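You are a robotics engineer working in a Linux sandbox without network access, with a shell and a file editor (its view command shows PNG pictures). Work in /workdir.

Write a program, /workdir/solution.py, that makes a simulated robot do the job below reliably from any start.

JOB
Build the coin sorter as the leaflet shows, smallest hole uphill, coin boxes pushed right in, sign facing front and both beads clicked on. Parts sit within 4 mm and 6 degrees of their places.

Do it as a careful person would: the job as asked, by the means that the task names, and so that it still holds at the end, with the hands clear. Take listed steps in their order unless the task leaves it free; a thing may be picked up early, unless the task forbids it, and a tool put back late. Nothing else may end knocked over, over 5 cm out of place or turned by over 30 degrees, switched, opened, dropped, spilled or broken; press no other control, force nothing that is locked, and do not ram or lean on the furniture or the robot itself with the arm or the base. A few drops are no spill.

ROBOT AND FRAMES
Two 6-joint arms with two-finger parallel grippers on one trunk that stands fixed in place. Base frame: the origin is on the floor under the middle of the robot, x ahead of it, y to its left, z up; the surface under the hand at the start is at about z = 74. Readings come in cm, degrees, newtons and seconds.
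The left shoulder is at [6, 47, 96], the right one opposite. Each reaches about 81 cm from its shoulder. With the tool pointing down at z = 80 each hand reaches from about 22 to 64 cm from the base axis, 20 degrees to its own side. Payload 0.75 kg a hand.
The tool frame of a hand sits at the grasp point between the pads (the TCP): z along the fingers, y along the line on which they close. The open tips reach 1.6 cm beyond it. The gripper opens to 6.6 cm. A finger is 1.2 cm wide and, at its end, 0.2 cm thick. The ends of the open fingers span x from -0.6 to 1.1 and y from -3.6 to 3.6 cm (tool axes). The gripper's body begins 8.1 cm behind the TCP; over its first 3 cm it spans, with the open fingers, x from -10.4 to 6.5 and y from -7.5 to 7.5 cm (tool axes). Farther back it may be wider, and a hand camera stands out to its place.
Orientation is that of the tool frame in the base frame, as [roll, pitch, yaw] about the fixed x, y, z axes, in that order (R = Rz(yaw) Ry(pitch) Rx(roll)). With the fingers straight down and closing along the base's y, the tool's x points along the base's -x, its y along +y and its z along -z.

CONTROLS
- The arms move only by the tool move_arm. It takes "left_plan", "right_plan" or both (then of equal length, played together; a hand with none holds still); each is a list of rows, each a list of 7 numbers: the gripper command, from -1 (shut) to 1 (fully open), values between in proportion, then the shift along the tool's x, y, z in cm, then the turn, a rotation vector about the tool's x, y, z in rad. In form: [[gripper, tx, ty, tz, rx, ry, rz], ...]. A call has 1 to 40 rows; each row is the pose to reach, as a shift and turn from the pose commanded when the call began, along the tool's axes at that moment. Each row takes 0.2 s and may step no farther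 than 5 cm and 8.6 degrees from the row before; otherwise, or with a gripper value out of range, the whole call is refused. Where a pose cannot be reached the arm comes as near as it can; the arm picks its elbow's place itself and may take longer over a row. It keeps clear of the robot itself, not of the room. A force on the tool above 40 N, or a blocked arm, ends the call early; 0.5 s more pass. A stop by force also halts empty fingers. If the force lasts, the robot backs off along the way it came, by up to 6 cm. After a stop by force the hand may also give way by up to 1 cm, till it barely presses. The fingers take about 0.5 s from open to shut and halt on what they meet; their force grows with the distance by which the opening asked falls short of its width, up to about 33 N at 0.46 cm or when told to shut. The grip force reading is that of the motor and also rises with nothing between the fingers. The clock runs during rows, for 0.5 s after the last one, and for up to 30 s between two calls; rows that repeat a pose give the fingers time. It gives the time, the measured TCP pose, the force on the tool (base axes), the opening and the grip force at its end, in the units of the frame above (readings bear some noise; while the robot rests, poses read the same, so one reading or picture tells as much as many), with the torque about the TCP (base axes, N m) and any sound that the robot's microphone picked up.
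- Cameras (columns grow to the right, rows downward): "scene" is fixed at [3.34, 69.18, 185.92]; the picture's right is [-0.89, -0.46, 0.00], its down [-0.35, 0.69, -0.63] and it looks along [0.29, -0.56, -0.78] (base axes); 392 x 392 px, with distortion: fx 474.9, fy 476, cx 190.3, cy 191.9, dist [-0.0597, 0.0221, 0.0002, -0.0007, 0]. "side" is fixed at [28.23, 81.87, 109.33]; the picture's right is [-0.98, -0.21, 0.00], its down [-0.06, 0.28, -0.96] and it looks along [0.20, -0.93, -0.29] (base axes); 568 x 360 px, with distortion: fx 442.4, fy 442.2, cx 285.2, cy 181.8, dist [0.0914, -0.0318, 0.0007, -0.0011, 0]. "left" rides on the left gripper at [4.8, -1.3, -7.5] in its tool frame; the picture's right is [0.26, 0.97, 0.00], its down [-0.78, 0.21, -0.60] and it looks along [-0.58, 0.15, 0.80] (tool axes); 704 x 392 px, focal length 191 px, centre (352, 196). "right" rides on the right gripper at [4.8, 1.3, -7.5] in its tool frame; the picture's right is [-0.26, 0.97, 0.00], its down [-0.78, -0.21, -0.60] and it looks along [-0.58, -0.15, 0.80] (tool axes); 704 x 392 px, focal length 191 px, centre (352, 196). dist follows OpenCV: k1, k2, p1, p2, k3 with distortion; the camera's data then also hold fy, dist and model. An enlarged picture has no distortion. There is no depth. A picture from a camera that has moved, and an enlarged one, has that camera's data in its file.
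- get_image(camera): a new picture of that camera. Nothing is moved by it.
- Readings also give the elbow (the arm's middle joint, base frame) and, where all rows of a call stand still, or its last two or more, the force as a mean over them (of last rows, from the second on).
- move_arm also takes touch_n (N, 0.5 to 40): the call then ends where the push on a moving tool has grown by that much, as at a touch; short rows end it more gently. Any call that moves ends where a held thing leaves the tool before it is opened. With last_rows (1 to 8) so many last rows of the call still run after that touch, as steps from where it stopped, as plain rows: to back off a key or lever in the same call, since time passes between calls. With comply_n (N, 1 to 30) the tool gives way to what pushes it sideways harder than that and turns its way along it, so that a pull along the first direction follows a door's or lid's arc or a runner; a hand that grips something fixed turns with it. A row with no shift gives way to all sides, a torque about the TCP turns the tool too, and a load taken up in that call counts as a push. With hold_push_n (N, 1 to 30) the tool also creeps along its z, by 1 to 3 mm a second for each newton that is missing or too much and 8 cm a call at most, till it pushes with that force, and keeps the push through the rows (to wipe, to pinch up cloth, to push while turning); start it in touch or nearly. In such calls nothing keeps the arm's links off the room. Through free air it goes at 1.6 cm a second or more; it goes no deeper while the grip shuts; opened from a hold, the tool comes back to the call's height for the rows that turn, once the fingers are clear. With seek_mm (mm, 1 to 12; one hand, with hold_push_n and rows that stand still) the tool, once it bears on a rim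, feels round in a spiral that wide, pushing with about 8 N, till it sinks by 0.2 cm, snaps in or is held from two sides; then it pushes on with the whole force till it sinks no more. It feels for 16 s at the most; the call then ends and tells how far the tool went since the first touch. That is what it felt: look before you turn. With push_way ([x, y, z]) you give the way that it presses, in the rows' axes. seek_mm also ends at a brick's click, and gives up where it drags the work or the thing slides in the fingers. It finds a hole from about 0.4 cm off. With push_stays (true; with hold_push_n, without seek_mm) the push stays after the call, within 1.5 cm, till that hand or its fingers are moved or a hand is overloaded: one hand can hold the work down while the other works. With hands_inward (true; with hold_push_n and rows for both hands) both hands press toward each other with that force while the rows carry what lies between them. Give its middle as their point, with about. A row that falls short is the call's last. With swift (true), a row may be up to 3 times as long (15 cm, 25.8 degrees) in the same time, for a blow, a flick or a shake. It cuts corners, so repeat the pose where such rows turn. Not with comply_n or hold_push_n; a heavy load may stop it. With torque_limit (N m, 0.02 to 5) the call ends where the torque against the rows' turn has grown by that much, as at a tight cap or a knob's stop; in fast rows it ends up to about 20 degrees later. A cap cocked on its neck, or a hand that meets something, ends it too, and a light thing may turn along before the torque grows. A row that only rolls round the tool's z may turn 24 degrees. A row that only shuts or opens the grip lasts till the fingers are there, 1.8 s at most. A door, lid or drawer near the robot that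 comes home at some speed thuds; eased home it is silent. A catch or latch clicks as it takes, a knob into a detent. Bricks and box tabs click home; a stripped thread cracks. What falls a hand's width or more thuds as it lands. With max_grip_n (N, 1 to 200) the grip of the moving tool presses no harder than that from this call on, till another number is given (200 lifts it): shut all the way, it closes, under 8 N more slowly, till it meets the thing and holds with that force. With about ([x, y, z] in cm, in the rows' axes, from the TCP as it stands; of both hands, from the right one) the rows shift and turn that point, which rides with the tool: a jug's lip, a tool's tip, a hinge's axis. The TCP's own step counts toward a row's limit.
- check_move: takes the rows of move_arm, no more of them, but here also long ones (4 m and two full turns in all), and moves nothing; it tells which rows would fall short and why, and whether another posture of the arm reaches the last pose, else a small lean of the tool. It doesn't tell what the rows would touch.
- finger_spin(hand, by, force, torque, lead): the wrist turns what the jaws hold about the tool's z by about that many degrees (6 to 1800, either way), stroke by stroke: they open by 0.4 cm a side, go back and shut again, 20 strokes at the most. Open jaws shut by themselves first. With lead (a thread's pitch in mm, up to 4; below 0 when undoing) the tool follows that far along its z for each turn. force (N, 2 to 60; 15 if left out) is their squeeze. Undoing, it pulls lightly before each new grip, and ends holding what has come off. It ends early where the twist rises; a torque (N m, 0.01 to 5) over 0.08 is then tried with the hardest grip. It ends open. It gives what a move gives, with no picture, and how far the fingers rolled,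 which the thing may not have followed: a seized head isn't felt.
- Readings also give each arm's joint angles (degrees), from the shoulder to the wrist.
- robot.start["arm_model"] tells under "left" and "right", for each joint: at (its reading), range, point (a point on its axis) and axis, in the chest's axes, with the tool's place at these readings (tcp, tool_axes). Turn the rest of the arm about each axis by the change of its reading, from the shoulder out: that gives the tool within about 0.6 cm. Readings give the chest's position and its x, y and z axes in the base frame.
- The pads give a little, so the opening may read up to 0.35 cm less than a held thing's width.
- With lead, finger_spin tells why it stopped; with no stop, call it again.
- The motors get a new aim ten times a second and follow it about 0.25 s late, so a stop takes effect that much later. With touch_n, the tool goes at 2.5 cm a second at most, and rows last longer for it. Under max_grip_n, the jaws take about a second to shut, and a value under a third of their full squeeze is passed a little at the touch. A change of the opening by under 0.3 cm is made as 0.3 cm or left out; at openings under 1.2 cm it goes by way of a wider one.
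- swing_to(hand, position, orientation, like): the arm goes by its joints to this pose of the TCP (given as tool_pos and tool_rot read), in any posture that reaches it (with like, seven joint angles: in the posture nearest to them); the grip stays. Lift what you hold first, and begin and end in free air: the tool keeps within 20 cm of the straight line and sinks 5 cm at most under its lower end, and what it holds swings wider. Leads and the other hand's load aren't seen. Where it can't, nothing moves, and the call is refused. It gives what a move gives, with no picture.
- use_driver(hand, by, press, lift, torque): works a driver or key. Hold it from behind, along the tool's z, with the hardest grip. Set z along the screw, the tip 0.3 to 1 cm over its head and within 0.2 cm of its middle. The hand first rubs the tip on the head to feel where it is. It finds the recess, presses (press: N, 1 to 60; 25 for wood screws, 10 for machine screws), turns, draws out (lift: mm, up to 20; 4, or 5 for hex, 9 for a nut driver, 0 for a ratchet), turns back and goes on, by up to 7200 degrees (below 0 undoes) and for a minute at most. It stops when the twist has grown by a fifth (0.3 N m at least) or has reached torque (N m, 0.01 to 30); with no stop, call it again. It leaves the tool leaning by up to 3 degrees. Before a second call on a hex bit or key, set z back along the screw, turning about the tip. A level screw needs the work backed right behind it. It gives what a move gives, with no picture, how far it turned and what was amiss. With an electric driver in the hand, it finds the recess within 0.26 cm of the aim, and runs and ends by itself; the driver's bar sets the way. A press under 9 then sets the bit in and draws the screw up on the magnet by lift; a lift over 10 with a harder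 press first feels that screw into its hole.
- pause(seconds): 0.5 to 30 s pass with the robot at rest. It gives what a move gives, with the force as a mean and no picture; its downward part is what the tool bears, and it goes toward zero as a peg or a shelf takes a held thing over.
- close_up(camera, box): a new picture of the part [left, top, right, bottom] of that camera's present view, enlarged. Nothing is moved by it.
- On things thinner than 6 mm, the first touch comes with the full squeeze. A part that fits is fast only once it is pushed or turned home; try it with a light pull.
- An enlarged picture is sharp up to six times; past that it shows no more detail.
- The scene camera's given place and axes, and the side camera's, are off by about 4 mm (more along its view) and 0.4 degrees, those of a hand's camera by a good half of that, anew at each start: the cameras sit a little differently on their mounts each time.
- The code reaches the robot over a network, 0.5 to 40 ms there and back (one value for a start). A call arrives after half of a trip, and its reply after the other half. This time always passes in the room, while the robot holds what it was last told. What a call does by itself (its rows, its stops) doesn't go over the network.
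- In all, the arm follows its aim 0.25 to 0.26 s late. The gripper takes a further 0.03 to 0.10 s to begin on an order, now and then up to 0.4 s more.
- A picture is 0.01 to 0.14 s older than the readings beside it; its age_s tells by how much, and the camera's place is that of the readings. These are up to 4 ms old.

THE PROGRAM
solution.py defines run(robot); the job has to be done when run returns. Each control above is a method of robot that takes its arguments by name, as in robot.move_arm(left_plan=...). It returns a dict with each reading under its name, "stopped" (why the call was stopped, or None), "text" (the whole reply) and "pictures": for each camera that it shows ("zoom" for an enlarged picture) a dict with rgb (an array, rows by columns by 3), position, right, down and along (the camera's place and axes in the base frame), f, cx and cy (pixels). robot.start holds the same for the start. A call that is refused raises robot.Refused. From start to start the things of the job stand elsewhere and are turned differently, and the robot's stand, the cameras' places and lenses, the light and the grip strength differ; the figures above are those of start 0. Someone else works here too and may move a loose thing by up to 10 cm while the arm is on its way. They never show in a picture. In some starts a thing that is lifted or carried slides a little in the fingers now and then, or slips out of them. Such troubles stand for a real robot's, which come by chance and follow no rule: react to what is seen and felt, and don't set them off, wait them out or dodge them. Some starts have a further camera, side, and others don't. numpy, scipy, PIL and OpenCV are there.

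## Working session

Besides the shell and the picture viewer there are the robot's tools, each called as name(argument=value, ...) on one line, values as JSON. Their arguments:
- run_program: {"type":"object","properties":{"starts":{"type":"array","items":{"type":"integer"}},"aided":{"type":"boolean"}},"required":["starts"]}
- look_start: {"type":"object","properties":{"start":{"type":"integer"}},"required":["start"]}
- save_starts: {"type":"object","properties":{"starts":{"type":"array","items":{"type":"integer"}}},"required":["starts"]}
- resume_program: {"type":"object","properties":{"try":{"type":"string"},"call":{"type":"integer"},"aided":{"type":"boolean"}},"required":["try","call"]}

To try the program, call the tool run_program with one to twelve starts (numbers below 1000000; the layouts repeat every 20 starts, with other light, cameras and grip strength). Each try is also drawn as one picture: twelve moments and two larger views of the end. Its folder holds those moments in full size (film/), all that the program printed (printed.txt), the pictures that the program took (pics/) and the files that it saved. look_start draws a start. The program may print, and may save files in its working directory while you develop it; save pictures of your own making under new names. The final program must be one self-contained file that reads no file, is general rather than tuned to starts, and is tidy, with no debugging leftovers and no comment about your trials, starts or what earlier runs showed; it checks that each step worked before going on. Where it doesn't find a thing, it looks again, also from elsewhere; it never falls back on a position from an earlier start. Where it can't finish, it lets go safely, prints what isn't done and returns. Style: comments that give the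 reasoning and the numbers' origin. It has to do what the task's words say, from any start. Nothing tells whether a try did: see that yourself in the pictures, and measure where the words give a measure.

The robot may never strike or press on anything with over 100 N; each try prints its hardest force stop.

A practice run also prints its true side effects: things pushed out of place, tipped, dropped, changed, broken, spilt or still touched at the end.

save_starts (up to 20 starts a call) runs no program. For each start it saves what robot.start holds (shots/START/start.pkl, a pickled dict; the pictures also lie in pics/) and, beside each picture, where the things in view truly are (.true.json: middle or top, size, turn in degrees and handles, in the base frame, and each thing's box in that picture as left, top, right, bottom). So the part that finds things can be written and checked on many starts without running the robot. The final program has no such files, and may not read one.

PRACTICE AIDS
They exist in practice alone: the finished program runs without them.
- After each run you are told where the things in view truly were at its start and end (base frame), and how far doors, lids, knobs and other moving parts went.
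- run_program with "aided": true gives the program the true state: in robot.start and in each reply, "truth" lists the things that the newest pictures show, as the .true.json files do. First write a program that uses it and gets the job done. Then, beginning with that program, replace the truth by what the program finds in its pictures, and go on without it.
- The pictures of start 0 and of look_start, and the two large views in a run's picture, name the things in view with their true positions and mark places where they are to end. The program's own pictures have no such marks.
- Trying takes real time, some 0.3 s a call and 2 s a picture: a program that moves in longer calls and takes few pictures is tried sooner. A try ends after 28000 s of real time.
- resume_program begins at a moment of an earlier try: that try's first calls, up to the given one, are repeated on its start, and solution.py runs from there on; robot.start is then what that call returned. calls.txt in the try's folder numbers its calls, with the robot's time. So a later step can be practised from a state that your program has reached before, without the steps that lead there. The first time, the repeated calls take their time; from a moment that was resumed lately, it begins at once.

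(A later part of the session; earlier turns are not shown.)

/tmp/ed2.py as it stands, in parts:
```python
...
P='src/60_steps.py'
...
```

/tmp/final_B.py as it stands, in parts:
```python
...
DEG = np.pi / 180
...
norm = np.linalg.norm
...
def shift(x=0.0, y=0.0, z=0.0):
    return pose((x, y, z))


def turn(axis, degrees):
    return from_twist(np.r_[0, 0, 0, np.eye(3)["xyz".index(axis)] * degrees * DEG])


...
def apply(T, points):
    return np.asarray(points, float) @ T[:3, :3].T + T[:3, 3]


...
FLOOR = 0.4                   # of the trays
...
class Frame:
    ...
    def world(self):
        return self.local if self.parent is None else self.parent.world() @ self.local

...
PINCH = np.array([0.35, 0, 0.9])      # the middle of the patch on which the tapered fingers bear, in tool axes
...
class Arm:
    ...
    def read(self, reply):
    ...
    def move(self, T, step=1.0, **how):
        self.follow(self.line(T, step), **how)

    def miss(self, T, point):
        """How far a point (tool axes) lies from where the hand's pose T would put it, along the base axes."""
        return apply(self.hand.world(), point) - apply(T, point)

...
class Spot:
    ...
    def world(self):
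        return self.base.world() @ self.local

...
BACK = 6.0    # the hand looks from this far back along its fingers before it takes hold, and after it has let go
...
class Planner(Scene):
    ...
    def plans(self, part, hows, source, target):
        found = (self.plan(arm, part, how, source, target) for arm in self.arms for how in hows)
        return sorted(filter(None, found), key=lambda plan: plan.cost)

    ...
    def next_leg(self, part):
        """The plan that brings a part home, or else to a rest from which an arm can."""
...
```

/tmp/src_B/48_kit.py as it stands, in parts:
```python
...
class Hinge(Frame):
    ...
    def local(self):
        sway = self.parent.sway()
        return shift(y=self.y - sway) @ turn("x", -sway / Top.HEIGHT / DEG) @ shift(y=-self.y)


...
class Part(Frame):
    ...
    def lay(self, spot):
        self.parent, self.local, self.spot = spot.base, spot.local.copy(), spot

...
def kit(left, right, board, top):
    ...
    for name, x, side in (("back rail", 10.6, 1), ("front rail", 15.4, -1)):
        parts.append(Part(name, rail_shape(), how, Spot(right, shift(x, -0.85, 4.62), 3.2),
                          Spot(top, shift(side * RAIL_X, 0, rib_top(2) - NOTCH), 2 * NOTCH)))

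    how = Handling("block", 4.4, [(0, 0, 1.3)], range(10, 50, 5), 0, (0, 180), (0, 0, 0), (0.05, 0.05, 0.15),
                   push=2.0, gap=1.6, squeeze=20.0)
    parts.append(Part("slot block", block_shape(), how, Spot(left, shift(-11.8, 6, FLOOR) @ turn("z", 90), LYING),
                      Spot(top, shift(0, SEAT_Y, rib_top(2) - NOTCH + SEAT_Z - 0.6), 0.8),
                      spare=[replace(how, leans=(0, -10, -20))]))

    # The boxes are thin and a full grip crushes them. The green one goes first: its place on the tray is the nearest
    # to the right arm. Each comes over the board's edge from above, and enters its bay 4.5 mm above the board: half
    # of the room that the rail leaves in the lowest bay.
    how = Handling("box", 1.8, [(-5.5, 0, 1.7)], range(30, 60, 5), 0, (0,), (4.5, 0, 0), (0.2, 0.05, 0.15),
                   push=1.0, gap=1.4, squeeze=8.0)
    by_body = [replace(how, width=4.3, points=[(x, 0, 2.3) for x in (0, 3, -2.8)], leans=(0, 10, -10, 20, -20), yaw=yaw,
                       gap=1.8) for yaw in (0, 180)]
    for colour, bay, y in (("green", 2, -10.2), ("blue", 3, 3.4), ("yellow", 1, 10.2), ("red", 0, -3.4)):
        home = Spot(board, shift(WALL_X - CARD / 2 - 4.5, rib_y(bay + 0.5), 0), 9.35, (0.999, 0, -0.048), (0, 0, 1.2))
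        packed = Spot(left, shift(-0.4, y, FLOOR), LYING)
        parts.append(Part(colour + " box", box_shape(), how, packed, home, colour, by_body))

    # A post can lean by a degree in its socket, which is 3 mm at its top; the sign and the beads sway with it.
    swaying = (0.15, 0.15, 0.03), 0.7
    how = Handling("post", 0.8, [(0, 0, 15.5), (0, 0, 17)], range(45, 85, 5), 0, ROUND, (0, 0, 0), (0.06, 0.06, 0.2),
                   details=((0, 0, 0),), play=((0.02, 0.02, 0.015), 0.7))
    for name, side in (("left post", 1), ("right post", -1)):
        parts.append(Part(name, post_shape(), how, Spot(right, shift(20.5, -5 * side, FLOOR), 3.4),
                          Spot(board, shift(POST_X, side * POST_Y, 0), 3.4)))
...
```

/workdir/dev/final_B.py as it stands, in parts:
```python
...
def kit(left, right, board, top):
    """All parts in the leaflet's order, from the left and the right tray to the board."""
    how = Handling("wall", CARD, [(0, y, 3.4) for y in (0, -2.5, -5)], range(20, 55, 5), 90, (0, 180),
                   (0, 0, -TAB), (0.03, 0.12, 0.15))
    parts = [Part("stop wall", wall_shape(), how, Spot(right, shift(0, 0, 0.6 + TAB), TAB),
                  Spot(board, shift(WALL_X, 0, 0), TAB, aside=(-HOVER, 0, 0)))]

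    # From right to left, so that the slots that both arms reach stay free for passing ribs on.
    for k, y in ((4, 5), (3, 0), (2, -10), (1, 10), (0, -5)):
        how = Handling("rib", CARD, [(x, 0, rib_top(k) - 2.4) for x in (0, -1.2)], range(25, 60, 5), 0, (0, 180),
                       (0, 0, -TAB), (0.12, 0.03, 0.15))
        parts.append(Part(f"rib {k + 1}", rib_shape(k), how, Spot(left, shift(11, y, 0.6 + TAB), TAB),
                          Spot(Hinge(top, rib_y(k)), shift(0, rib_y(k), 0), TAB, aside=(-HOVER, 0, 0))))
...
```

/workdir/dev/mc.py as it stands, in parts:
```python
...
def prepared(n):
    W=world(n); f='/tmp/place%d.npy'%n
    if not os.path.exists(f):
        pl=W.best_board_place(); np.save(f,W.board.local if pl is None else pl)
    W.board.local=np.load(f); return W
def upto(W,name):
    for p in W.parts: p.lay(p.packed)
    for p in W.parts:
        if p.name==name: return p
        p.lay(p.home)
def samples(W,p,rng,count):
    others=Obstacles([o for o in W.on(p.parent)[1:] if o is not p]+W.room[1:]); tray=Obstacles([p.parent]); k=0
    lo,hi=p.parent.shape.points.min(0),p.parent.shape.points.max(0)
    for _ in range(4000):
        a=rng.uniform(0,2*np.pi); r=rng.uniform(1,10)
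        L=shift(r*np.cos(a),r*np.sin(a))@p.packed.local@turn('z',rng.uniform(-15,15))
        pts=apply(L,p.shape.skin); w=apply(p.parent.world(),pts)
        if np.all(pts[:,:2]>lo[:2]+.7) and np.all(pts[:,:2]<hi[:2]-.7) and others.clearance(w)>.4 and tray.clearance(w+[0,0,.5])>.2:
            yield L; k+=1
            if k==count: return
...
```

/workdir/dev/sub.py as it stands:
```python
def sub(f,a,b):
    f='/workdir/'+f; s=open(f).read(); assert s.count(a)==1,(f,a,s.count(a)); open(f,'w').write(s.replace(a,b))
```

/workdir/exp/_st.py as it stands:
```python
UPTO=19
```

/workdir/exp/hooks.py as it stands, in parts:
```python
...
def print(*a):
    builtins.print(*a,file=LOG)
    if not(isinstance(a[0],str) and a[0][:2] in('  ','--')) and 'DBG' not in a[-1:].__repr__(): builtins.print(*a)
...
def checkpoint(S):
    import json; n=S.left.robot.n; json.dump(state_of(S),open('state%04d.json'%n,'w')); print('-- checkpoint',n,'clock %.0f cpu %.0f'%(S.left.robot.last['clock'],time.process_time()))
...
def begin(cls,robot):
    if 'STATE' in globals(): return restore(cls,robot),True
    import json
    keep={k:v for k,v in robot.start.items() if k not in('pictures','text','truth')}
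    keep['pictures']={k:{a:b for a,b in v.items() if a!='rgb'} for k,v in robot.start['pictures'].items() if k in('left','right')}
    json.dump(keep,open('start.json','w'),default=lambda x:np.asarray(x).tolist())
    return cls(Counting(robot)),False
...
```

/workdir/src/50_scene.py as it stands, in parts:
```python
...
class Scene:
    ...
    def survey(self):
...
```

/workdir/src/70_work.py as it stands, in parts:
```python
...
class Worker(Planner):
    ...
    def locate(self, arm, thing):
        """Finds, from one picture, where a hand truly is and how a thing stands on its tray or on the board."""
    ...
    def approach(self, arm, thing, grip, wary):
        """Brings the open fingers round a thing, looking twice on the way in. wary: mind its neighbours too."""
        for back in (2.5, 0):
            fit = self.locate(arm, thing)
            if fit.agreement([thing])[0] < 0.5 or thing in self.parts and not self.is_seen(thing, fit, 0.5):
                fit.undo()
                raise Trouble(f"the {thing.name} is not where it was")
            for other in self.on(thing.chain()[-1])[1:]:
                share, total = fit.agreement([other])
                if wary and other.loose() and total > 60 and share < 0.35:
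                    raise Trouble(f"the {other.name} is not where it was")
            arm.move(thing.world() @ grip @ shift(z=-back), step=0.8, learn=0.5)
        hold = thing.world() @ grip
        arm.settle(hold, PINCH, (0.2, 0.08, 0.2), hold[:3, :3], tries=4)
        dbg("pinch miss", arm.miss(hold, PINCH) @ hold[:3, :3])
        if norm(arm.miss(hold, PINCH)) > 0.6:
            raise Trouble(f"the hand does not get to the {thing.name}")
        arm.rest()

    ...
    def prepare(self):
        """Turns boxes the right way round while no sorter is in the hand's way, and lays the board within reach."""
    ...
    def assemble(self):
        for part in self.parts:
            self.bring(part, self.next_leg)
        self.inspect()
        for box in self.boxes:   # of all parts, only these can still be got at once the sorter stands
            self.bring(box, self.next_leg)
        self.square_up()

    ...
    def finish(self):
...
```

```bash
cd /workdir; for f in $(grep -l -E "Mishap: the (green|blue|red|yellow|slot|left bead|right bead|ramp|sign).* is not where" runs/03[6-9]*/log.txt runs/04*/log.txt); do echo "$f $(grep -m1 -E 'Mishap: the (green|blue|red|yellow|slot|left bead|right bead|ramp|sign).* is not where' $f)"; awk '/Mishap: the (green|blue|red|yellow|slot|left bead|right bead|ramp|sign).* is not where/{m=1} m&&/(find|found|search) (green|blue|red|yellow|slot)/{print; if(++k>1) exit}' $f | cut -c1-140; done; grep -n "def report" -A16 exp/hooks.py
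```

```text
runs/036_start14/log.txt Mishap: the yellow box is not where it was.
runs/036_start15/log.txt Mishap: the slot block is not where it was.
runs/036_start3/log.txt Mishap: the yellow box is not where it was.
runs/037_start3/log.txt Mishap: the yellow box is not where it was.
  #330 find yellow box 0.91/204 yellow [-5.88 -1.49 -0.01 -0.31 0.01 -0.82] yellow box 0.91/204
  #340 search yellow box 0.85/574 left ha[ 0.01 -0.08 -0.28 -0.27 0.37 -0.14] pads[-0.04 -0.01 0.12 0.27 -0.85 0.17] yellow box 0.84/336
runs/038_start0/log.txt Mishap: the red box is not where it was.
  #208 find red box 0.85/151 red box[ 3.02 0.42 -0.06 -0.68 0.05 -0.29] red box 0.85/151
  #214 search green box 0.87/624 left ha[-0.07 -0.03 -0.05 -0.01 0.08 -0.12] pads[-0.03 -0.02 -0.03 -0.17 0.13 0.13] green box 0.85/329
runs/038_start14/log.txt Mishap: the blue box is not where it was.
  #248 find blue box 0.88/203 blue bo[-7.98 0.81 0.09 -0.75 0.  -0.38] blue box 0.88/203
runs/038_start16/log.txt Mishap: the green box is not where it was.
  #272 find green box 0.89/145 green b[-0.02 6.81 0.02 0.2 -0.03 0.09] green box 0.89/145
  #274 find green box 0.72/211 green b[-2.64 -0.9  0.1 -0.06 0.08 0.88] green box 0.72/211
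runs/046_start11/log.txt Mishap: the blue box is not where it was.
  #282 find blue box 0 0.86/214 blue bo[-7.35 0.01 -0.  -0.55 -0.03 -0.2 ] blue box 0.86/214
  #283 find blue box 30 0.89/179 blue bo[ -3.53 -6.36  0.02 -0.09 -0.  -30.19] blue box 0.89/179
runs/046_start16/log.txt Mishap: the right bead is not where it was.
runs/047_start22/log.txt Mishap: the blue box is not where it was.
  #207 find blue box 0 0.84/154 blue bo[ 2.97 -0.46 -0.01 -0.4  0.02 -0.93] blue box 0.84/154
  #208 find blue box 30 0.88/157 blue bo[ -6.92 -12.24  0.03 -0.04 -0.04 -29.82] blue box 0.88/157
runs/047_start29/log.txt Mishap: the blue box is not where it was.
  #299 find blue box 0 0.87/220 blue bo[-2.87 0.8  0.01 -0.11 -0.04 -3.97] blue box 0.87/220
  #300 find blue box 30 0.22/39 blue bo[ 1.73 -13.09 -0.  -0.01  0.01 -10.29] blue box 0.22/39
runs/047_start32/log.txt Mishap: the red box is not where it was.
  #292 find red box 0 0.87/163 red box[ 0.81 -6.74 0.03 0.04 0.  -1.97] red box 0.87/163
  #293 find red box 30 0.35/78 red box[ 3.77 -17.11  0.  -0.02  0.  -23.66] red box 0.35/78
```

```bash
cd /workdir; python3 - <<'E'
import sys; sys.path.insert(0,'dev')
from sub import sub
sub('src/48_kit.py','''                      spare=[replace(how, leans=(0, -10, -20))]))
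''','''                      spare=[replace(how, points=[(x, 0, 1.5) for x in (0, -2, 2)], leans=(0, 10, -10, -20), gap=1.2)]))
''')
sub('src/48_kit.py','''    by_body = [replace(how, width=4.3, points=[(x, 0, 2.3) for x in (0, 3, -2.8)], leans=(0, 10, -10, 20, -20), yaw=yaw,
                       gap=1.8) for yaw in (0, 180)]
''','''    # Where the tab cannot be got at from the front, a box is taken across its body, or across its tab and front wall.
    steep = replace(how, leans=(0, 10, -10, 20, -20), gap=1.8)
    spare = [replace(steep, width=4.3, points=[(x, 0, 2.3) for x in (0, 3, -2.8)], yaw=yaw) for yaw in (0, 180)]
    spare += [replace(steep, width=2.3, points=[(-5.15, 0, 2.1)], yaw=yaw) for yaw in (-90, 90)]
''')
sub('src/48_kit.py','packed, home, colour, by_body))','packed, home, colour, spare))')
sub('dev/mc.py',"r=rng.uniform(1,10)","r=rng.uniform(2.5,10)")
sub('dev/mc.py',"rng.uniform(-15,15)","rng.uniform(-4,4)")
E
cat > /tmp/g.py <<'E'
import sys; NN=eval(sys.argv[1]); sys.argv=['x','none']; exec(open('/workdir/dev/mc.py').read())
for n in NN:
    W=prepared(n); out=[]
    for x,y in ((2.6,-10.2),(2.6,-11),(2.6,-8.7)):
        p=upto(W,'green box'); p.lay(replace(p.packed,local=shift(x,y,FLOOR))); t=time.time()
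        try: pl=W.next_leg(p); out.append('%s w%.1f yaw%d lean%d ->%s c%.0f %.0fs'%(pl.arm.name[0],pl.how.width,pl.how.yaw,round(np.arccos(-pl.grip[2,2])/DEG),pl.target.local[:2,3].round(),pl.cost,time.time()-t))
        except Trouble: out.append('NONE')
    print(n,W.left_tray.local[:2,3],' | '.join(out),flush=True)
E
(OMP_NUM_THREADS=1 python3 /tmp/g.py "[0,1,9,14,19]" > /tmp/g0.txt 2>&1 &); OMP_NUM_THREADS=1 python3 /tmp/g.py "[4,8,16,5,18]"; sleep 10; cat /tmp/g0.txt; OMP_NUM_THREADS=1 python3 /tmp/t39b.py | sed -n 15,17p; for r in 047_start29 ; do grep -n -E "^==|Mishap" runs/$r/log.txt | sed -n 12,30p | cut -c1-120; done
```

```text
4 [50.  23.7] l w1.8 yaw0 lean45 ->[0. 8.] c7 1s | l w1.8 yaw0 lean55 ->[0. 8.] c9 1s | l w1.8 yaw0 lean45 ->[0. 8.] c9 1s
8 [50.  18.7] l w1.8 yaw0 lean45 ->[0. 8.] c8 1s | l w1.8 yaw0 lean55 ->[0. 8.] c9 1s | l w1.8 yaw0 lean45 ->[0. 8.] c10 1s
16 [55.  23.7] l w1.8 yaw0 lean40 ->[0. 8.] c6 1s | l w2.3 yaw90 lean20 ->[ -0. -10.] c1 3s | l w1.8 yaw0 lean40 ->[0. 8.] c5 1s
5 [40.  18.7] l w1.8 yaw0 lean30 ->[ -0. -10.] c0 1s | r w1.8 yaw0 lean40 ->[ 0. -3.] c7 0s | l w1.8 yaw0 lean30 ->[ -0. -10.] c3 1s
18 [45.  18.7] l w1.8 yaw0 lean40 ->[0. 8.] c4 1s | l w1.8 yaw0 lean40 ->[0. 8.] c4 1s | l w1.8 yaw0 lean40 ->[0. 8.] c6 1s
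0 [45.  23.7] l w1.8 yaw0 lean40 ->[0. 8.] c3 1s | l w1.8 yaw0 lean40 ->[0. 8.] c3 1s | l w1.8 yaw0 lean40 ->[0. 8.] c5 1s
1 [55.  23.7] l w1.8 yaw0 lean40 ->[0. 8.] c6 1s | l w2.3 yaw90 lean20 ->[ -0. -10.] c1 3s | l w1.8 yaw0 lean40 ->[0. 8.] c5 1s
9 [39.78 13.9 ] r w1.8 yaw0 lean40 ->[ 0. -3.] c3 0s | r w1.8 yaw0 lean40 ->[ 0. -3.] c3 0s | r w1.8 yaw0 lean40 ->[ 0. -3.] c7 0s
14 [40.  23.7] l w1.8 yaw0 lean40 ->[0. 8.] c3 1s | l w1.8 yaw0 lean40 ->[0. 8.] c3 1s | l w1.8 yaw0 lean40 ->[0. 8.] c6 1s
left [ -3.4 -10.2   0.4] 4.443556914450463
1.8110272884368896
20 stretch 49.8 [ 40.  45.  81. -19.  40.  50.] {'ramp': 'f3.44 b0.30', 'back rail': 'f3.30 b0.09', 'front rail': 'f3.58 b0.39', 'slot block': 'f4.00 b0.80'}
330:== front rail right lean 20 [ 0.   -7.8   1.67] to [-2.9   0.    7.92]
338:Mishap: the right arm was stopped: stopped in row 11 (right hand): the held thing left the tool; the commanded pose 
342:== front rail right lean 25 [ 0.   -7.8   1.67] to [-2.9   0.    7.92]
369:== slot block right lean 45 [0.  0.  1.3] to [ 0.   10.6  13.14]
397:== green box right lean 35 [-5.5  0.   1.7] to [ 0.25 -2.6   0.  ]
439:== blue box left lean 30 [-5.5  0.   1.7] to [ -0.4 -10.2   0.4]
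464:== blue box right lean 35 [-5.5  0.   1.7] to [ 0.25 -7.8   0.  ]
467:Mishap: the blue box is not where it was.
521:== blue box right lean 30 [-5.5  0.   1.7] to [ 0.25 -7.8   0.  ]
529:Mishap: the right arm was stopped: stopped in row 1 (right hand): the held thing left the tool; the commanded pose i
541:== blue box right lean 30 [-5.5  0.   1.7] to [ 0.25 -7.8   0.  ]
580:== yellow box left lean 35 [-5.5  0.   1.7] to [ -0.4 -10.2   0.4]
605:== yellow box right lean 35 [-5.5  0.   1.7] to [0.25 2.6  0.  ]
644:== red box left lean 30 [-5.5  0.   1.7] to [ -0.4 -10.2   0.4]
669:== red box right lean 35 [-5.5  0.   1.7] to [0.25 7.8  0.  ]
708:== left post right lean 45 [ 0.   0.  15.5] to [6.9 7.5 0. ]
739:== right post right lean 45 [ 0.   0.  15.5] to [ 6.9 -7.5  0. ]
770:== sign right lean 45 [ 0.  -2.   2.8] to [ 6.9   0.   13.78]
810:Mishap: the board is not where it was.
```

```bash
cd /workdir; sed -n 330,344p runs/047_start29/log.txt | cut -c1-170; sed -n 521,543p runs/047_start29/log.txt | cut -c1-170; grep -l "held thing left" runs/0[2-4]*/printed.txt runs/0[2-4]*/log.txt 2>/dev/null; for r in 048_start33 048_start54; do echo $r; grep -v -E "(move_arm|get_image|close_up)$" runs/$r/calls.txt | head; done
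```

```text
== front rail right lean 20 [ 0.   -7.8   1.67] to [-2.9   0.    7.92]
  #200 bearing 0.78/669 right h[ 0.04 -0.17 0.15 -0.69 0.26 0.19] right t[-0.  -0.  0.  0.  -0.  -0.01]
  #201 locate front rail 0.78/666 right h[-0.01 -0.04 0.01 -0.14 0.1 -0. ] front r[ 0.03 -0.04 0.  -0.3  0.3 -0.08] front rail 0.82/206
  #202 bearing 0.74/602 right h[ 0.01 -0.02 0.02 -0.24 0.01 -0. ] right t[-0.  0.  0.  -0.  -0.  -0.02]
  #203 locate front rail 0.76/605 right h[-0.02 -0.09 0.02 -0.47 0.12 -0.12] front r[-0.03 0.03 0.01 -0.05 0.65 0.55] front rail 0.86/185
pinch miss [-0.02 -0.04  0.09]
opening 0.5
   TEXT 560 ['stopped in row 11 (right hand): the held thing left the tool; the commanded pose is now the measured one']
Mishap: the right arm was stopped: stopped in row 11 (right hand): the held thing left the tool; the commanded pose is now the measured one.
  #204 find right tray 0.80/340 right t[-0.69 0.15 0.  -0.  -0.  0. ] right h[-0.09 -0.01 -0.21 -0.38 1.36 0.12]
  #205 stock sign 0.72/722 right h[-0.19 0.19 -0.05 0.29 0.29 0.03] sign[-0.02 0.11 0.03 0.13 1.19 -0.23] sign 0.99/310
  #206 again front rail 0.90/371 front r[-0.02 -0.03 0.62 -3.64 0.54 0.05] front rail 0.90/371
== front rail right lean 25 [ 0.   -7.8   1.67] to [-2.9   0.    7.92]
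  #207 bearing 0.78/704 right h[-0.12 0.44 0.06 0.26 -0.19 -0.01] right t[ 0.06 -0.02 -0.  -0.  0.  0.06]
  #208 locate front rail 0.78/706 right h[-0.02 -0.02 -0.  -0.06 0.09 -0.01] front r[ 0.02 0.02 0.01 -0.18 -0.55 -0.02] front rail 0.85/235
== blue box right lean 30 [-5.5  0.   1.7] to [ 0.25 -7.8   0.  ]
  #311 bearing 0.70/529 right h[-0.  0.18 -0.08 0.65 0.18 0.63] left tr[ 0.  -0.01 -0.  0.  -0.  0.09]
  #312 locate blue box 0.75/534 right h[ 0.  -0.  0.01 -0.02 0.06 0.05] blue bo[-0.04 -0.04 0.  -0.25 -0.51 -0.84] blue box 0.82/164
  #313 bearing 0.71/494 right h[ 0.03 -0.03 -0.  -0.42 0.09 0.12] left tr[ 0.01 0.01 0.  -0.  -0.  -0.03]
  #314 locate blue box 0.73/501 right h[-0.01 0.01 0.02 -0.03 0.06 -0.07] blue bo[-0.03 0.04 -0.05 0.16 0.44 0.14] blue box 0.78/175
pinch miss [ 0.06 -0.06  0.12]
opening 1.74
   TEXT 784 ['stopped in row 1 (right hand): the held thing left the tool; the commanded pose is now the measured one']
Mishap: the right arm was stopped: stopped in row 1 (right hand): the held thing left the tool; the commanded pose is now the measured one.
  #315 find left tray 0.76/377 left tr[-0.07 -0.03 -0.  -0.  -0.  0.01] left ha[-0.01 0.  -0.03 0.04 0.15 -0.01]
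  #316 stock blue box 0.78/919 left ha[-0.05 0.03 0.18 0.19 -0.16 -0.08] blue bo[-0.26 -0.07 0.03 -0.38 0.03 0.23] blue box 0.78/304
   mark blue box 0.77 57
  #317 stock yellow box 0.76/936 left ha[-0.26 0.09 -0.04 0.14 0.36 0.39] yellow [ 0.16 0.12 0.03 -0.68 0.39 -0.55] yellow box 0.82/281
   mark yellow box 0.83 53
  #318 stock red box 0.72/1171 left ha[ 0.21 -0.31 0.31 -0.54 -0.74 0.01] red box[-0.04 0.01 0.  -0.13 -0.45 0.06] red box 0.80/294
   mark red box 0.7 56
  #319 stock right bead 0.62/455 left ha[-0.2  0.48 0.18 1.11 0.16 0.47] right b[-0.06 -0.13 0.01 -0.03 0.24 0. ] right bead 0.96/63
   mark right bead 0.96 63
  #320 stock left bead 0.63/304 left ha[-0.18 -0.23 0.25 -0.46 0.07 0.43] left be[ 0.01 -0.02 -0.01 -0.27 -0.03 -0.15] left bead 0.97/67
   mark left bead 0.97 67
== blue box right lean 30 [-5.5  0.   1.7] to [ 0.25 -7.8   0.  ]
  #321 bearing 0.64/567 right h[ 0.01 -0.02 -0.02 0.22 -0.07 -0.04] left tr[ 0.  0.  -0.  0.  0.  0.02]
  #322 locate blue box 0.73/574 right h[ 0.  0.02 -0.01 0.14 0.  0.03] blue bo[-0.24 -0.04 0.01 -0.14 -1.04 -0.51] blue box 0.76/203
runs/047_start29/printed.txt
runs/048_start33/printed.txt
runs/048_start54/printed.txt
runs/047_start29/log.txt
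048_start33
048_start54
```

```bash
cd /workdir; python3 - <<'E'
# the wide pictures that follow a slip: those taken by find_support after a mishap
import glob,json,numpy as np
for r in ('048_start33','048_start54'):
    fs=sorted(glob.glob('runs/%s/pics/*.png'%r),key=lambda f:int(f.split('/')[-1].split('_')[0]))
    names=[f.split('/')[-1] for f in fs]; nums=[int(n.split('_')[0]) for n in names]
    print(r,[(names[k]) for k in range(len(fs)-3) if 'zoom' not in names[k] and nums[k]>60 and nums[k+1]==nums[k]+1 and nums[k+2]==nums[k]+2 and 'zoom' in names[k+1] and 'zoom' in names[k+2]])
E
```

```text
048_start33 ['912_left.png', '932_left.png']
048_start54 ['681_left.png', '710_left.png']
```

```bash
cd /workdir; python3 - <<'E'
from PIL import Image,ImageDraw
import glob
def near(r,a,b): return [f for f in sorted(glob.glob('runs/%s/pics/*.png'%r)) if a<=int(f.split('/')[-1].split('_')[0])<=b]
fs=near('048_start33',880,945); print([f.split('/')[-1] for f in fs]); gs=near('048_start54',680,715); print([f.split('/')[-1] for f in gs])
sel=[f for f in fs if 'zoom' not in f][:6]+[f for f in gs if 'zoom' not in f][:2]
W=Image.new('RGB',(704*2,392*((len(sel)+1)//2)))
for i,f in enumerate(sel):
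    im=Image.open(f).rotate(180); ImageDraw.Draw(im).text((4,4),f[5:],fill=(255,255,0)); W.paste(im,(704*(i%2),392*(i//2)))
W.save('pics/a.png')
E
```

```text
['881_zoom.png', '882_zoom.png', '885_zoom.png', '886_zoom.png', '891_zoom.png', '892_zoom.png', '896_zoom.png', '898_zoom.png', '912_left.png', '913_zoom.png', '914_zoom.png', '915_zoom.png', '917_zoom.png', '918_zoom.png', '923_zoom.png', '930_left.png', '932_left.png', '933_zoom.png', '934_zoom.png', '935_zoom.png', '937_zoom.png', '938_zoom.png', '942_zoom.png', '944_zoom.png']
['681_left.png', '682_zoom.png', '683_zoom.png', '684_zoom.png', '685_zoom.png', '686_zoom.png', '687_zoom.png', '689_zoom.png', '690_zoom.png', '694_zoom.png', '696_zoom.png', '710_left.png', '711_zoom.png', '712_zoom.png', '713_zoom.png', '714_zoom.png', '715_zoom.png']
```

View /workdir/pics/a.png

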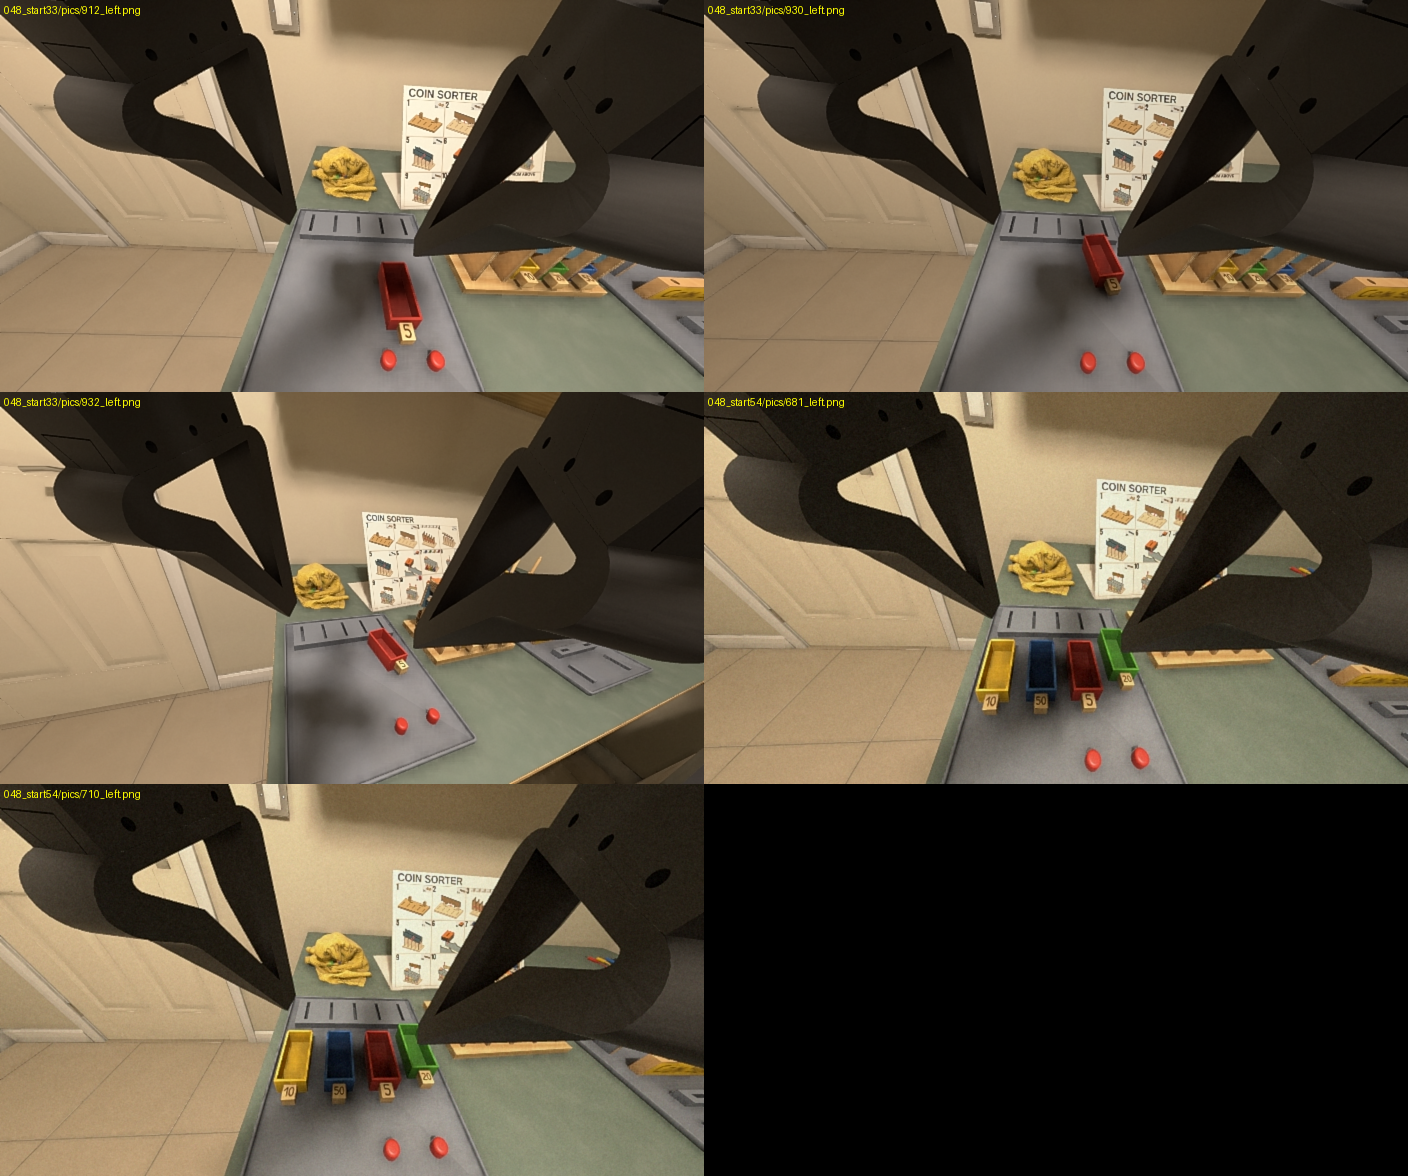

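```bash
cd /workdir; python3 - <<'E'
import sys; sys.path.insert(0,'dev')
from sub import sub
sub('src/70_work.py','''        for back in (2.5, 0):
            fit = self.locate(arm, thing)
''','''        for back, less in ((BACK, 2.5), (2.5, 0)):
            fit = self.locate(arm, thing)
''')
sub('src/70_work.py','''            arm.move(thing.world() @ grip @ shift(z=-back), step=0.8, learn=0.5)
        hold = thing.world() @ grip
''','''            # A hand that is off its line gets on to it first: going on aslant, a fingertip could catch an edge.
            hold = thing.world() @ grip
            if norm(arm.miss(hold @ shift(z=-back), PINCH)) > 0.5:
                arm.move(hold @ shift(z=-back), step=0.8, learn=0.5)
            arm.move(hold @ shift(z=-less), step=0.8, learn=0.5)
''')
E
N="['slot block','green box','blue box','ramp','sign']"
(OMP_NUM_THREADS=1 timeout 570 python3 dev/mc.py run "[0,4,8,12,14,16]" "$N" 12 > /tmp/mc0.txt 2>&1 &) ; OMP_NUM_THREADS=1 timeout 560 python3 dev/mc.py run "[1,5,9,15,19,7]" "$N" 12 > /tmp/mc1.txt 2>&1; sleep 15; cat /tmp/mc0.txt /tmp/mc1.txt
```

```text
   BAD 0 ramp [-3.3 -1.3] -1
0 [45.  23.7] [48.5 -6. ] slot block 0/12; green box 0/12; blue box 0/12; ramp 1/1; sign 0/12
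   BAD 4 ramp [-3.4  1.4] -2
   BAD 4 ramp [-3.3 -1.2] 0
4 [50.  23.7] [48. -6.] slot block 0/12; green box 0/12; blue box 0/12; ramp 2/2; sign 0/12
   BAD 8 ramp [-3.2  1.3] 1
   BAD 8 ramp [-3.1  0.8] 0
8 [50.  18.7] [ 48. -11.] slot block 0/12; green box 0/12; blue box 0/12; ramp 2/2; sign 0/12
   BAD 12 ramp [-3.3  1.3] 1
   BAD 12 ramp [-3.3  1.3] -1
12 [40.  18.7] [ 48. -11.] slot block 0/12; green box 0/12; blue box 0/12; ramp 2/2; sign 0/12
   BAD 14 ramp [-3.2  1.2] -1
   BAD 14 ramp [-3.4  1.4] -3
14 [40.  23.7] [48. -6.] slot block 0/12; green box 0/12; blue box 0/12; ramp 2/2; sign 0/12
   BAD 16 ramp [-3.1  0.9] 0
16 [55.  23.7] [48.5 -8.5] slot block 0/12; green box 0/12; blue box 0/12; ramp 1/1; sign 0/12
   BAD 1 ramp [-3.2 -1.4] 0
   BAD 1 ramp [-3.3 -1.3] 1
1 [55.  23.7] [48.5 -8.5] slot block 0/12; green box 0/12; blue box 0/12; ramp 2/2; sign 0/12
   BAD 5 ramp [-3.3  1.2] 0
   BAD 5 ramp [-3.2 -1.2] 0
5 [40.  18.7] [ 48. -11.] slot block 0/12; green box 0/12; blue box 0/12; ramp 2/2; sign 0/12
   BAD 9 ramp [-3.2  1.5] 0
9 [39.78 13.9 ] [ 48.  -15.8] slot block 0/12; green box 0/12; blue box 0/12; ramp 1/1; sign 0/12
15 [50.  18.7] [ 48. -11.] slot block 0/12; green box 0/12; blue box 0/12; ramp 0/0; sign 0/12
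   BAD 19 ramp [-3.3 -1.2] 2
   BAD 19 ramp [-3.1 -0.9] 0
19 [55.  23.7] [48.5 -8.5] slot block 0/12; green box 0/12; blue box 0/12; ramp 2/2; sign 0/12
   BAD 7 ramp [-3.4  1.4] 0
   BAD 7 ramp [-3.3 -1.3] 1
   BAD 7 ramp [-3.2 -1. ] 1
7 [45.  23.7] [48.5 -6. ] slot block 0/12; green box 0/12; blue box 0/12; ramp 3/3; sign 0/12
```

```bash
cd /workdir; cat dev/b.sh; cat dev/build.py; cat exp/e5*; cat exp/hooks.py | head -90; cat dev/final.py
```

```text
#!/bin/bash
# b.sh EXP UPTO [RUNDIR CALL]
cd /workdir; echo "UPTO=$2" > exp/_st.py
if [ -n "$3" ]; then d=$(ls -d runs/$3*); python3 - $d $4 >> exp/_st.py <<'PY'
import sys,json,glob
d,n=sys.argv[1],int(sys.argv[2]); st=d.split('_')[1]
print('STATE=',repr(json.load(open(d+'/state%04d.json'%n)))); print('START0=',repr(json.load(open(sorted(glob.glob('runs/*_%s/start.json'%st))[-1]))))
PY
fi
python3 dev/build.py exp/hooks.py,exp/_st.py,exp/$1.py 85
import sys,glob
# build.py [exp file] [last prefix]: concatenates the sources (and an experiment's run) into solution.py
fs=sorted(glob.glob('/workdir/src/[0-9]*.py'))
if len(sys.argv)>2: fs=[f for f in fs if f.split('/')[-1][:2]<=sys.argv[2]]
parts=[open(f).read().strip('\n') for f in fs]
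if len(sys.argv)>1: parts+=[open(f).read() for f in sys.argv[1].split(',')]
open('/workdir/solution.py','w').write('\n\n\n'.join(parts).rstrip('\n')+'\n')
compile(open('/workdir/solution.py').read(),'solution.py','exec')
def run(robot):
    S,resumed=begin(Worker,robot)
    try:
        try:
            if not resumed:
                S.survey(); checkpoint(S); S.prepare(); checkpoint(S)
            S.assemble()
        except Trouble as e: print('TROUBLE',e)
        S.finish()
    except Exception:
        import traceback; t=traceback.format_exc(); dbg(t); print('TROUBLE crash',t.strip().split('\n')[-1])
import pickle,time,os
np.set_printoptions(precision=2,suppress=True,linewidth=200)
import builtins
LOG=open('log.txt','w',buffering=1)
def print(*a):
    builtins.print(*a,file=LOG)
    if not(isinstance(a[0],str) and a[0][:2] in('  ','--')) and 'DBG' not in a[-1:].__repr__(): builtins.print(*a)
def overlay(view,drawn,counted,text=''):
    view.render(drawn); im=view.rgb.copy()
    for fr in counted:
        e=view.edge_points(fr,6)
        if not len(e.points): continue
        px=view.pixel_of(apply(fr.world(),e.points)); pl,q=view.edge_candidates(e,3)
        hit=np.max(q*np.exp(-.5*((pl-np.sum(px*e.normal,1)[:,None])/1.2)**2),1)
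        for p,h in zip(px,hit): cv2.circle(im,tuple(np.rint(p*16).astype(int)),14,(0,255,0) if h>.3 else (255,0,255),-1,cv2.LINE_AA,4)
    im=im[::-1,::-1].copy(); cv2.putText(im,text,(4,16),0,.55,(0,0,0),3); cv2.putText(im,text,(4,16),0,.55,(255,255,0)); return im
COUNT=[0]; PICKEY={}
def tw(t): return np.array2string(np.array(t)*[1,1,1,1/DEG,1/DEG,1/DEG],precision=2,suppress_small=True,max_line_width=200).replace('  ',' ')
def _report(self,what,fit):
    d=fit.departure().reshape(-1,6)
    print('  #%d %s %.2f/%d'%(COUNT[0],what,*fit.agreement()),*['%s%s'%(f.name[:7],tw(t)) if f.name!='top' else 'SWAY %.2f'%f.sway() for f,t in zip(fit.free,d) if not(what.startswith(('work','check','inspect')) and isinstance(f,Part) and f.name not in what or f.name=='stand-in')],*['%s %.2f/%d'%(f.name,*fit.agreement([f])) for f in dict.fromkeys(k[0].frame for k in fit.support) if isinstance(f,Part) and (f in fit.free and not (what.startswith(('work','check')) and f.name not in what) or f.parent in fit.free and f.parent.name=='pads')])
    for k,s in enumerate(fit.sights): cv2.imwrite('o%03d_%d.jpg'%(COUNT[0],k),overlay(*s,'#%d %s %.2f'%(COUNT[0],what,fit.agreement()[0]))[...,::-1],[1,85])
    if not what.startswith('bearing'): pickle.dump(dict(what=what,views=[(PICKEY.get(id(v.rgb)),v.camera.world(),[(f.name,f.world()) for f in d],[f.name for f in c]) for v,d,c in fit.sights]),open('fit%03d.pkl'%COUNT[0],'wb'))
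    COUNT[0]+=1
Scene.report=_report
def dbg(*a): builtins.print(*a,file=LOG)
class Counting:
    def __init__(s,robot,n=0): s.__dict__.update(r=robot,n=n,start=robot.start,Refused=robot.Refused,last=None)
    def __getattr__(s,name):
        f=getattr(s.r,name)
        def call(**k):
            s.__dict__['n']+=1; rep=f(**k); s.__dict__['last']=rep if 'clock' in rep else s.last
            for pic in rep.get('pictures',{}).values(): PICKEY[id(pic['rgb'])]=int(pic['rgb'][::7,::7].astype(int).sum())
            if 'heard' in rep['text'] or 'sound' in rep['text'] or 'click' in rep['text'] or rep.get('stopped'): print('   TEXT',s.n,[l for l in rep['text'].split('\n') if not l.startswith(('left','right','chest','clock','stops'))])
            return rep
        return call
def state_of(S):
    fr=S.things()+[f for a in S.arms for f in (a.hand,a.pads,a.camera)]
    return dict(frames=[((fr.index(f.parent) if f.parent in fr else 2) if f.parent else None,f.local.tolist()) for f in fr],
      arms=[dict(sightings=[[x.tolist() for x in s] for s in a.sightings],weights=a.weights.tolist(),aim=a.aim.tolist(),aim_q=a.aim_q.tolist(),trail=a.trail.tolist(),heading=a.heading.tolist(),grip=a.grip,held=S.parts.index(a.held) if a.held else None) for a in S.arms],top=S.top.local.tolist(),n=S.left.robot.n,count=COUNT[0],spots=[(fr.index(p.spot.support),p.spot.local.tolist(),p.spot.engage,p.spot.way,p.spot.aside) for p in S.parts],)
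def checkpoint(S):
    import json; n=S.left.robot.n; json.dump(state_of(S),open('state%04d.json'%n,'w')); print('-- checkpoint',n,'clock %.0f cpu %.0f'%(S.left.robot.last['clock'],time.process_time()))
def restore(cls,robot):
    st=STATE; R=Counting(robot,st['n']); now=robot.start
    first=dict(START0); first['pictures']={k:dict(v,rgb=np.zeros((392,704,3),'u1')) for k,v in first['pictures'].items()}; R.__dict__['start']=first
    S=cls(R); fr=S.things()+[f for a in S.arms for f in (a.hand,a.pads,a.camera)]
    for f,(p,l) in zip(fr,st['frames']): f.parent=None if p is None else fr[p]; f.local=np.array(l)
    for a,d in zip(S.arms,st['arms']):
        a.sightings=[tuple(np.array(x) for x in s) for s in d['sightings']]; a.grip=d['grip']; a.held=None if d['held'] is None else S.parts[d['held']]
        for k in ('weights','aim','aim_q','trail','heading'): setattr(a,k,np.array(d[k]))
        a.read(now)
    for p,(i,l,e,w,*a) in zip(S.parts,st['spots']): 
        p.spot=Spot(fr[i],np.array(l),e,w,*a); p.done=same_place(p.spot,p.home)
        base=next((o.home.base for o in S.parts if same_place(p.spot,o.home)),S.top if i==2 else fr[i]); p.spot.base=base
        if p.parent is S.board: p.parent=base
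    S.top.local=np.array(st.get('top',np.eye(4)))
    COUNT[0]=st['count']; R.__dict__['last']=now; return S
def begin(cls,robot):
    if 'STATE' in globals(): return restore(cls,robot),True
    import json
    keep={k:v for k,v in robot.start.items() if k not in('pictures','text','truth')}
    keep['pictures']={k:{a:b for a,b in v.items() if a!='rgb'} for k,v in robot.start['pictures'].items() if k in('left','right')}
    json.dump(keep,open('start.json','w'),default=lambda x:np.asarray(x).tolist())
    return cls(Counting(robot)),False
_follow=Arm.follow
MOVES=open('moves.txt','w',buffering=1)
def follow(self,path,learn=0.0):
    q0,trail,h0=self.q,self.trail,self.heading
    _follow(self,path,learn)
    MOVES.write(repr([self.name,self.robot.n,learn,self.held.name if self.held else '',len(path)]+[np.round(x,4).tolist() for x in (q0/DEG,path[-1]/DEG,self.q/DEG,self.aim_q/DEG,h0,self.heading,trail/DEG,self.friction_and_sag(path[-1])[0]/DEG,self.friction_and_sag(path[-1])[1]/DEG)])+'\n')
Arm.follow=follow
# final.py: concatenates the sources without the development lines into solution.py
import glob,re,ast
head=open('/workdir/src/head.txt').read().strip('\n')
parts=[open(f).read().strip('\n') for f in sorted(glob.glob('/workdir/src/[0-9]*.py'))]
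text=head+'\n'+'\n\n\n'.join(parts)+'\n'
text=''.join(l for l in text.splitlines(True) if not re.match(r'\s*(dbg\(|self\.report\(|checkpoint\()',l))
ast.parse(text); assert not re.search(r'dbg|report|checkpoint|\btw\(',text)
open('/workdir/solution.py','w').write(text)
for n,l in enumerate(text.split('\n'),1):
    if len(l)>120: print('long',n,len(l),l.strip()[:70])
names=set(re.findall(r'^\s*(?:def|class) (\w+)',text,re.M))|set(re.findall(r'\b([A-Z][A-Z_]+)\b',text))|set(re.findall(r'self\.(\w+)',text))
print('used once:',[n for n in names if len(re.findall(r'\b%s\b'%n,text))<2], len(text.split('\n')),'lines')
```

```bash
cd /workdir; cat > exp/e10.py <<'E'
def put(S,part,hows,local):
    here=replace(part.spot,local=part.local); plans=S.plans(part,hows,here,replace(part.packed,local=local))
    if not plans: return print('SETUP no plan for',part.name)
    left=[plans[0]]; print('SETUP',part.name,plans[0].arm.name,'yaw',plans[0].how.yaw,'width',plans[0].how.width)
    S.bring(part,lambda p:left.pop() if left else None)
def run(robot):
    S,resumed=begin(Worker,robot); P={p.name:p for p in S.parts}
    bring,travel=S.bring,S.travel
    wrong={'sign':(3.2,0.8),'left bead':(3,1.5),'right bead':(3,-1)}; aside={'rib 5':-1.6,'rib 3':1.6}; now=[None]
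    def bring2(part,leg):
        if part.name in wrong and leg==S.next_leg:
            part.lay(replace(part.spot,local=shift(*wrong.pop(part.name))@part.local)); print('SETUP wrong belief',part.name)
        now[0]=part.name; return bring(part,leg)
    def travel2(arm,goal,may_ask=True):
        if now[0] in aside and arm.grip<0.5 and not arm.held and norm(goal[:3,3]-P[now[0]].world()[:3,3])<14:
            goal=shift(y=aside.pop(now[0]))@goal; print('SETUP hand aside',now[0])
        return travel(arm,goal,may_ask)
    S.bring,S.travel=bring2,travel2
    try:
        try:
            S.survey(); checkpoint(S); S.prepare(); checkpoint(S)
            g,b=P['green box'],P['slot block']
            put(S,g,g.hows[3:],shift(2.4,-10.9,FLOOR))
            put(S,b,[replace(b.hows[1],points=b.hows[1].points[1:])],shift(-9.9,3.6,FLOOR)@turn('z',90))
            S.assemble()
        except Trouble as e: print('TROUBLE',e)
        S.finish()
    except Exception:
        import traceback; t=traceback.format_exc(); dbg(t); print('TROUBLE crash',t.strip().split('\n')[-1])
E
cat > /tmp/g.py <<'E'
import sys; NN=eval(sys.argv[1]); sys.argv=['x','none']; exec(open('/workdir/dev/mc.py').read())
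def say(pl): return '%s w%.1f yaw%d lean%d at%s ->%s c%.0f'%(pl.arm.name[0],pl.how.width,pl.how.yaw,round(np.arccos(-pl.grip[2,2])/DEG),apply(pl.grip,PINCH).round(1),pl.target.local[:2,3].round(),pl.cost)
for n in NN:
    W=prepared(n); out=[]; P={p.name:p for p in W.parts}; g,b=P['green box'],P['slot block']
    for p,hows,L in ((g,g.hows[3:],shift(2.4,-10.9,FLOOR)),(b,[replace(b.hows[1],points=b.hows[1].points[1:])],shift(-9.9,3.6,FLOOR)@turn('z',90))):
        upto(W,'stop wall'); pl=W.plans(p,hows,p.spot,replace(p.packed,local=L)); out.append('SET '+(say(pl[0]) if pl else 'none'))
        upto(W,p.name); p.lay(replace(p.packed,local=L))
        try: out.append(say(W.next_leg(p)))
        except Trouble: out.append('NONE')
    print(n,' | '.join(out),flush=True)
E
(OMP_NUM_THREADS=1 python3 /tmp/g.py "[0,1,9,14,19]" > /tmp/g0.txt 2>&1 &); OMP_NUM_THREADS=1 python3 /tmp/g.py "[4,8,16,5,3]"; sleep 8; cat /tmp/g0.txt
```

```text
4 SET l w2.3 yaw90 lean0 at[-5.2  0.   2.1] ->[  2. -11.] c1 | l w1.8 yaw0 lean50 at[-5.5  0.   1.7] ->[0. 8.] c9 | SET l w4.4 yaw0 lean10 at[-2.   0.   1.5] ->[-10.   4.] c1 | l w4.4 yaw0 lean10 at[-2.   0.   1.5] ->[-12.   6.] c2
8 SET l w2.3 yaw-90 lean10 at[-5.2  0.   2.1] ->[  2. -11.] c1 | l w1.8 yaw0 lean50 at[-5.5  0.   1.7] ->[0. 8.] c10 | SET l w4.4 yaw0 lean10 at[-2.   0.   1.5] ->[-10.   4.] c1 | l w4.4 yaw0 lean10 at[-2.   0.   1.5] ->[-12.   6.] c2
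16 SET l w2.3 yaw-90 lean20 at[-5.2  0.   2.1] ->[  2. -11.] c2 | l w2.3 yaw90 lean20 at[-5.2  0.   2.1] ->[ -0. -10.] c1 | SET l w4.4 yaw0 lean10 at[-2.   0.   1.5] ->[-10.   4.] c1 | l w4.4 yaw0 lean10 at[-2.   0.   1.5] ->[-12.   6.] c2
5 SET l w2.3 yaw-90 lean0 at[-5.2  0.   2.1] ->[  2. -11.] c1 | r w1.8 yaw0 lean40 at[-5.5  0.   1.7] ->[ 0. -3.] c7 | SET l w4.4 yaw0 lean10 at[-2.   0.   1.5] ->[-10.   4.] c2 | l w4.4 yaw0 lean10 at[-2.   0.   1.5] ->[-12.   6.] c3
3 SET l w2.3 yaw-90 lean20 at[-5.2  0.   2.1] ->[  2. -11.] c2 | l w2.3 yaw90 lean20 at[-5.2  0.   2.1] ->[ -0. -10.] c1 | SET l w4.4 yaw0 lean10 at[-2.   0.   1.5] ->[-10.   4.] c1 | l w4.4 yaw0 lean10 at[-2.   0.   1.5] ->[-12.   6.] c2
0 SET l w2.3 yaw-90 lean0 at[-5.2  0.   2.1] ->[  2. -11.] c1 | l w1.8 yaw0 lean40 at[-5.5  0.   1.7] ->[0. 8.] c3 | SET l w4.4 yaw0 lean10 at[-2.   0.   1.5] ->[-10.   4.] c1 | l w4.4 yaw0 lean10 at[-2.   0.   1.5] ->[-12.   6.] c2
1 SET l w2.3 yaw-90 lean20 at[-5.2  0.   2.1] ->[  2. -11.] c2 | l w2.3 yaw90 lean20 at[-5.2  0.   2.1] ->[ -0. -10.] c1 | SET l w4.4 yaw0 lean10 at[-2.   0.   1.5] ->[-10.   4.] c1 | l w4.4 yaw0 lean10 at[-2.   0.   1.5] ->[-12.   6.] c2
9 SET l w2.3 yaw90 lean0 at[-5.2  0.   2.1] ->[  2. -11.] c1 | r w1.8 yaw0 lean40 at[-5.5  0.   1.7] ->[ 0. -3.] c3 | SET l w4.4 yaw0 lean10 at[-2.   0.   1.5] ->[-10.   4.] c1 | l w4.4 yaw0 lean10 at[-2.   0.   1.5] ->[-12.   6.] c2
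14 SET l w2.3 yaw-90 lean0 at[-5.2  0.   2.1] ->[  2. -11.] c1 | l w1.8 yaw0 lean40 at[-5.5  0.   1.7] ->[0. 8.] c3 | SET l w4.4 yaw0 lean10 at[-2.   0.   1.5] ->[-10.   4.] c2 | l w4.4 yaw0 lean10 at[-2.   0.   1.5] ->[-12.   6.] c3
19 SET l w2.3 yaw-90 lean20 at[-5.2  0.   2.1] ->[  2. -11.] c2 | l w2.3 yaw90 lean20 at[-5.2  0.   2.1] ->[ -0. -10.] c1 | SET l w4.4 yaw0 lean10 at[-2.   0.   1.5] ->[-10.   4.] c1 | l w4.4 yaw0 lean10 at[-2.   0.   1.5] ->[-12.   6.] c2
```

```bash
cd /workdir; sed -i 's/^            S.assemble()$/            if UPTO>1: S.assemble()\n            else: [S.bring(p,S.next_leg) for p in S.parts[1:2]]/' exp/e10.py; dev/b.sh e10 1
```

```text
(no output)
```

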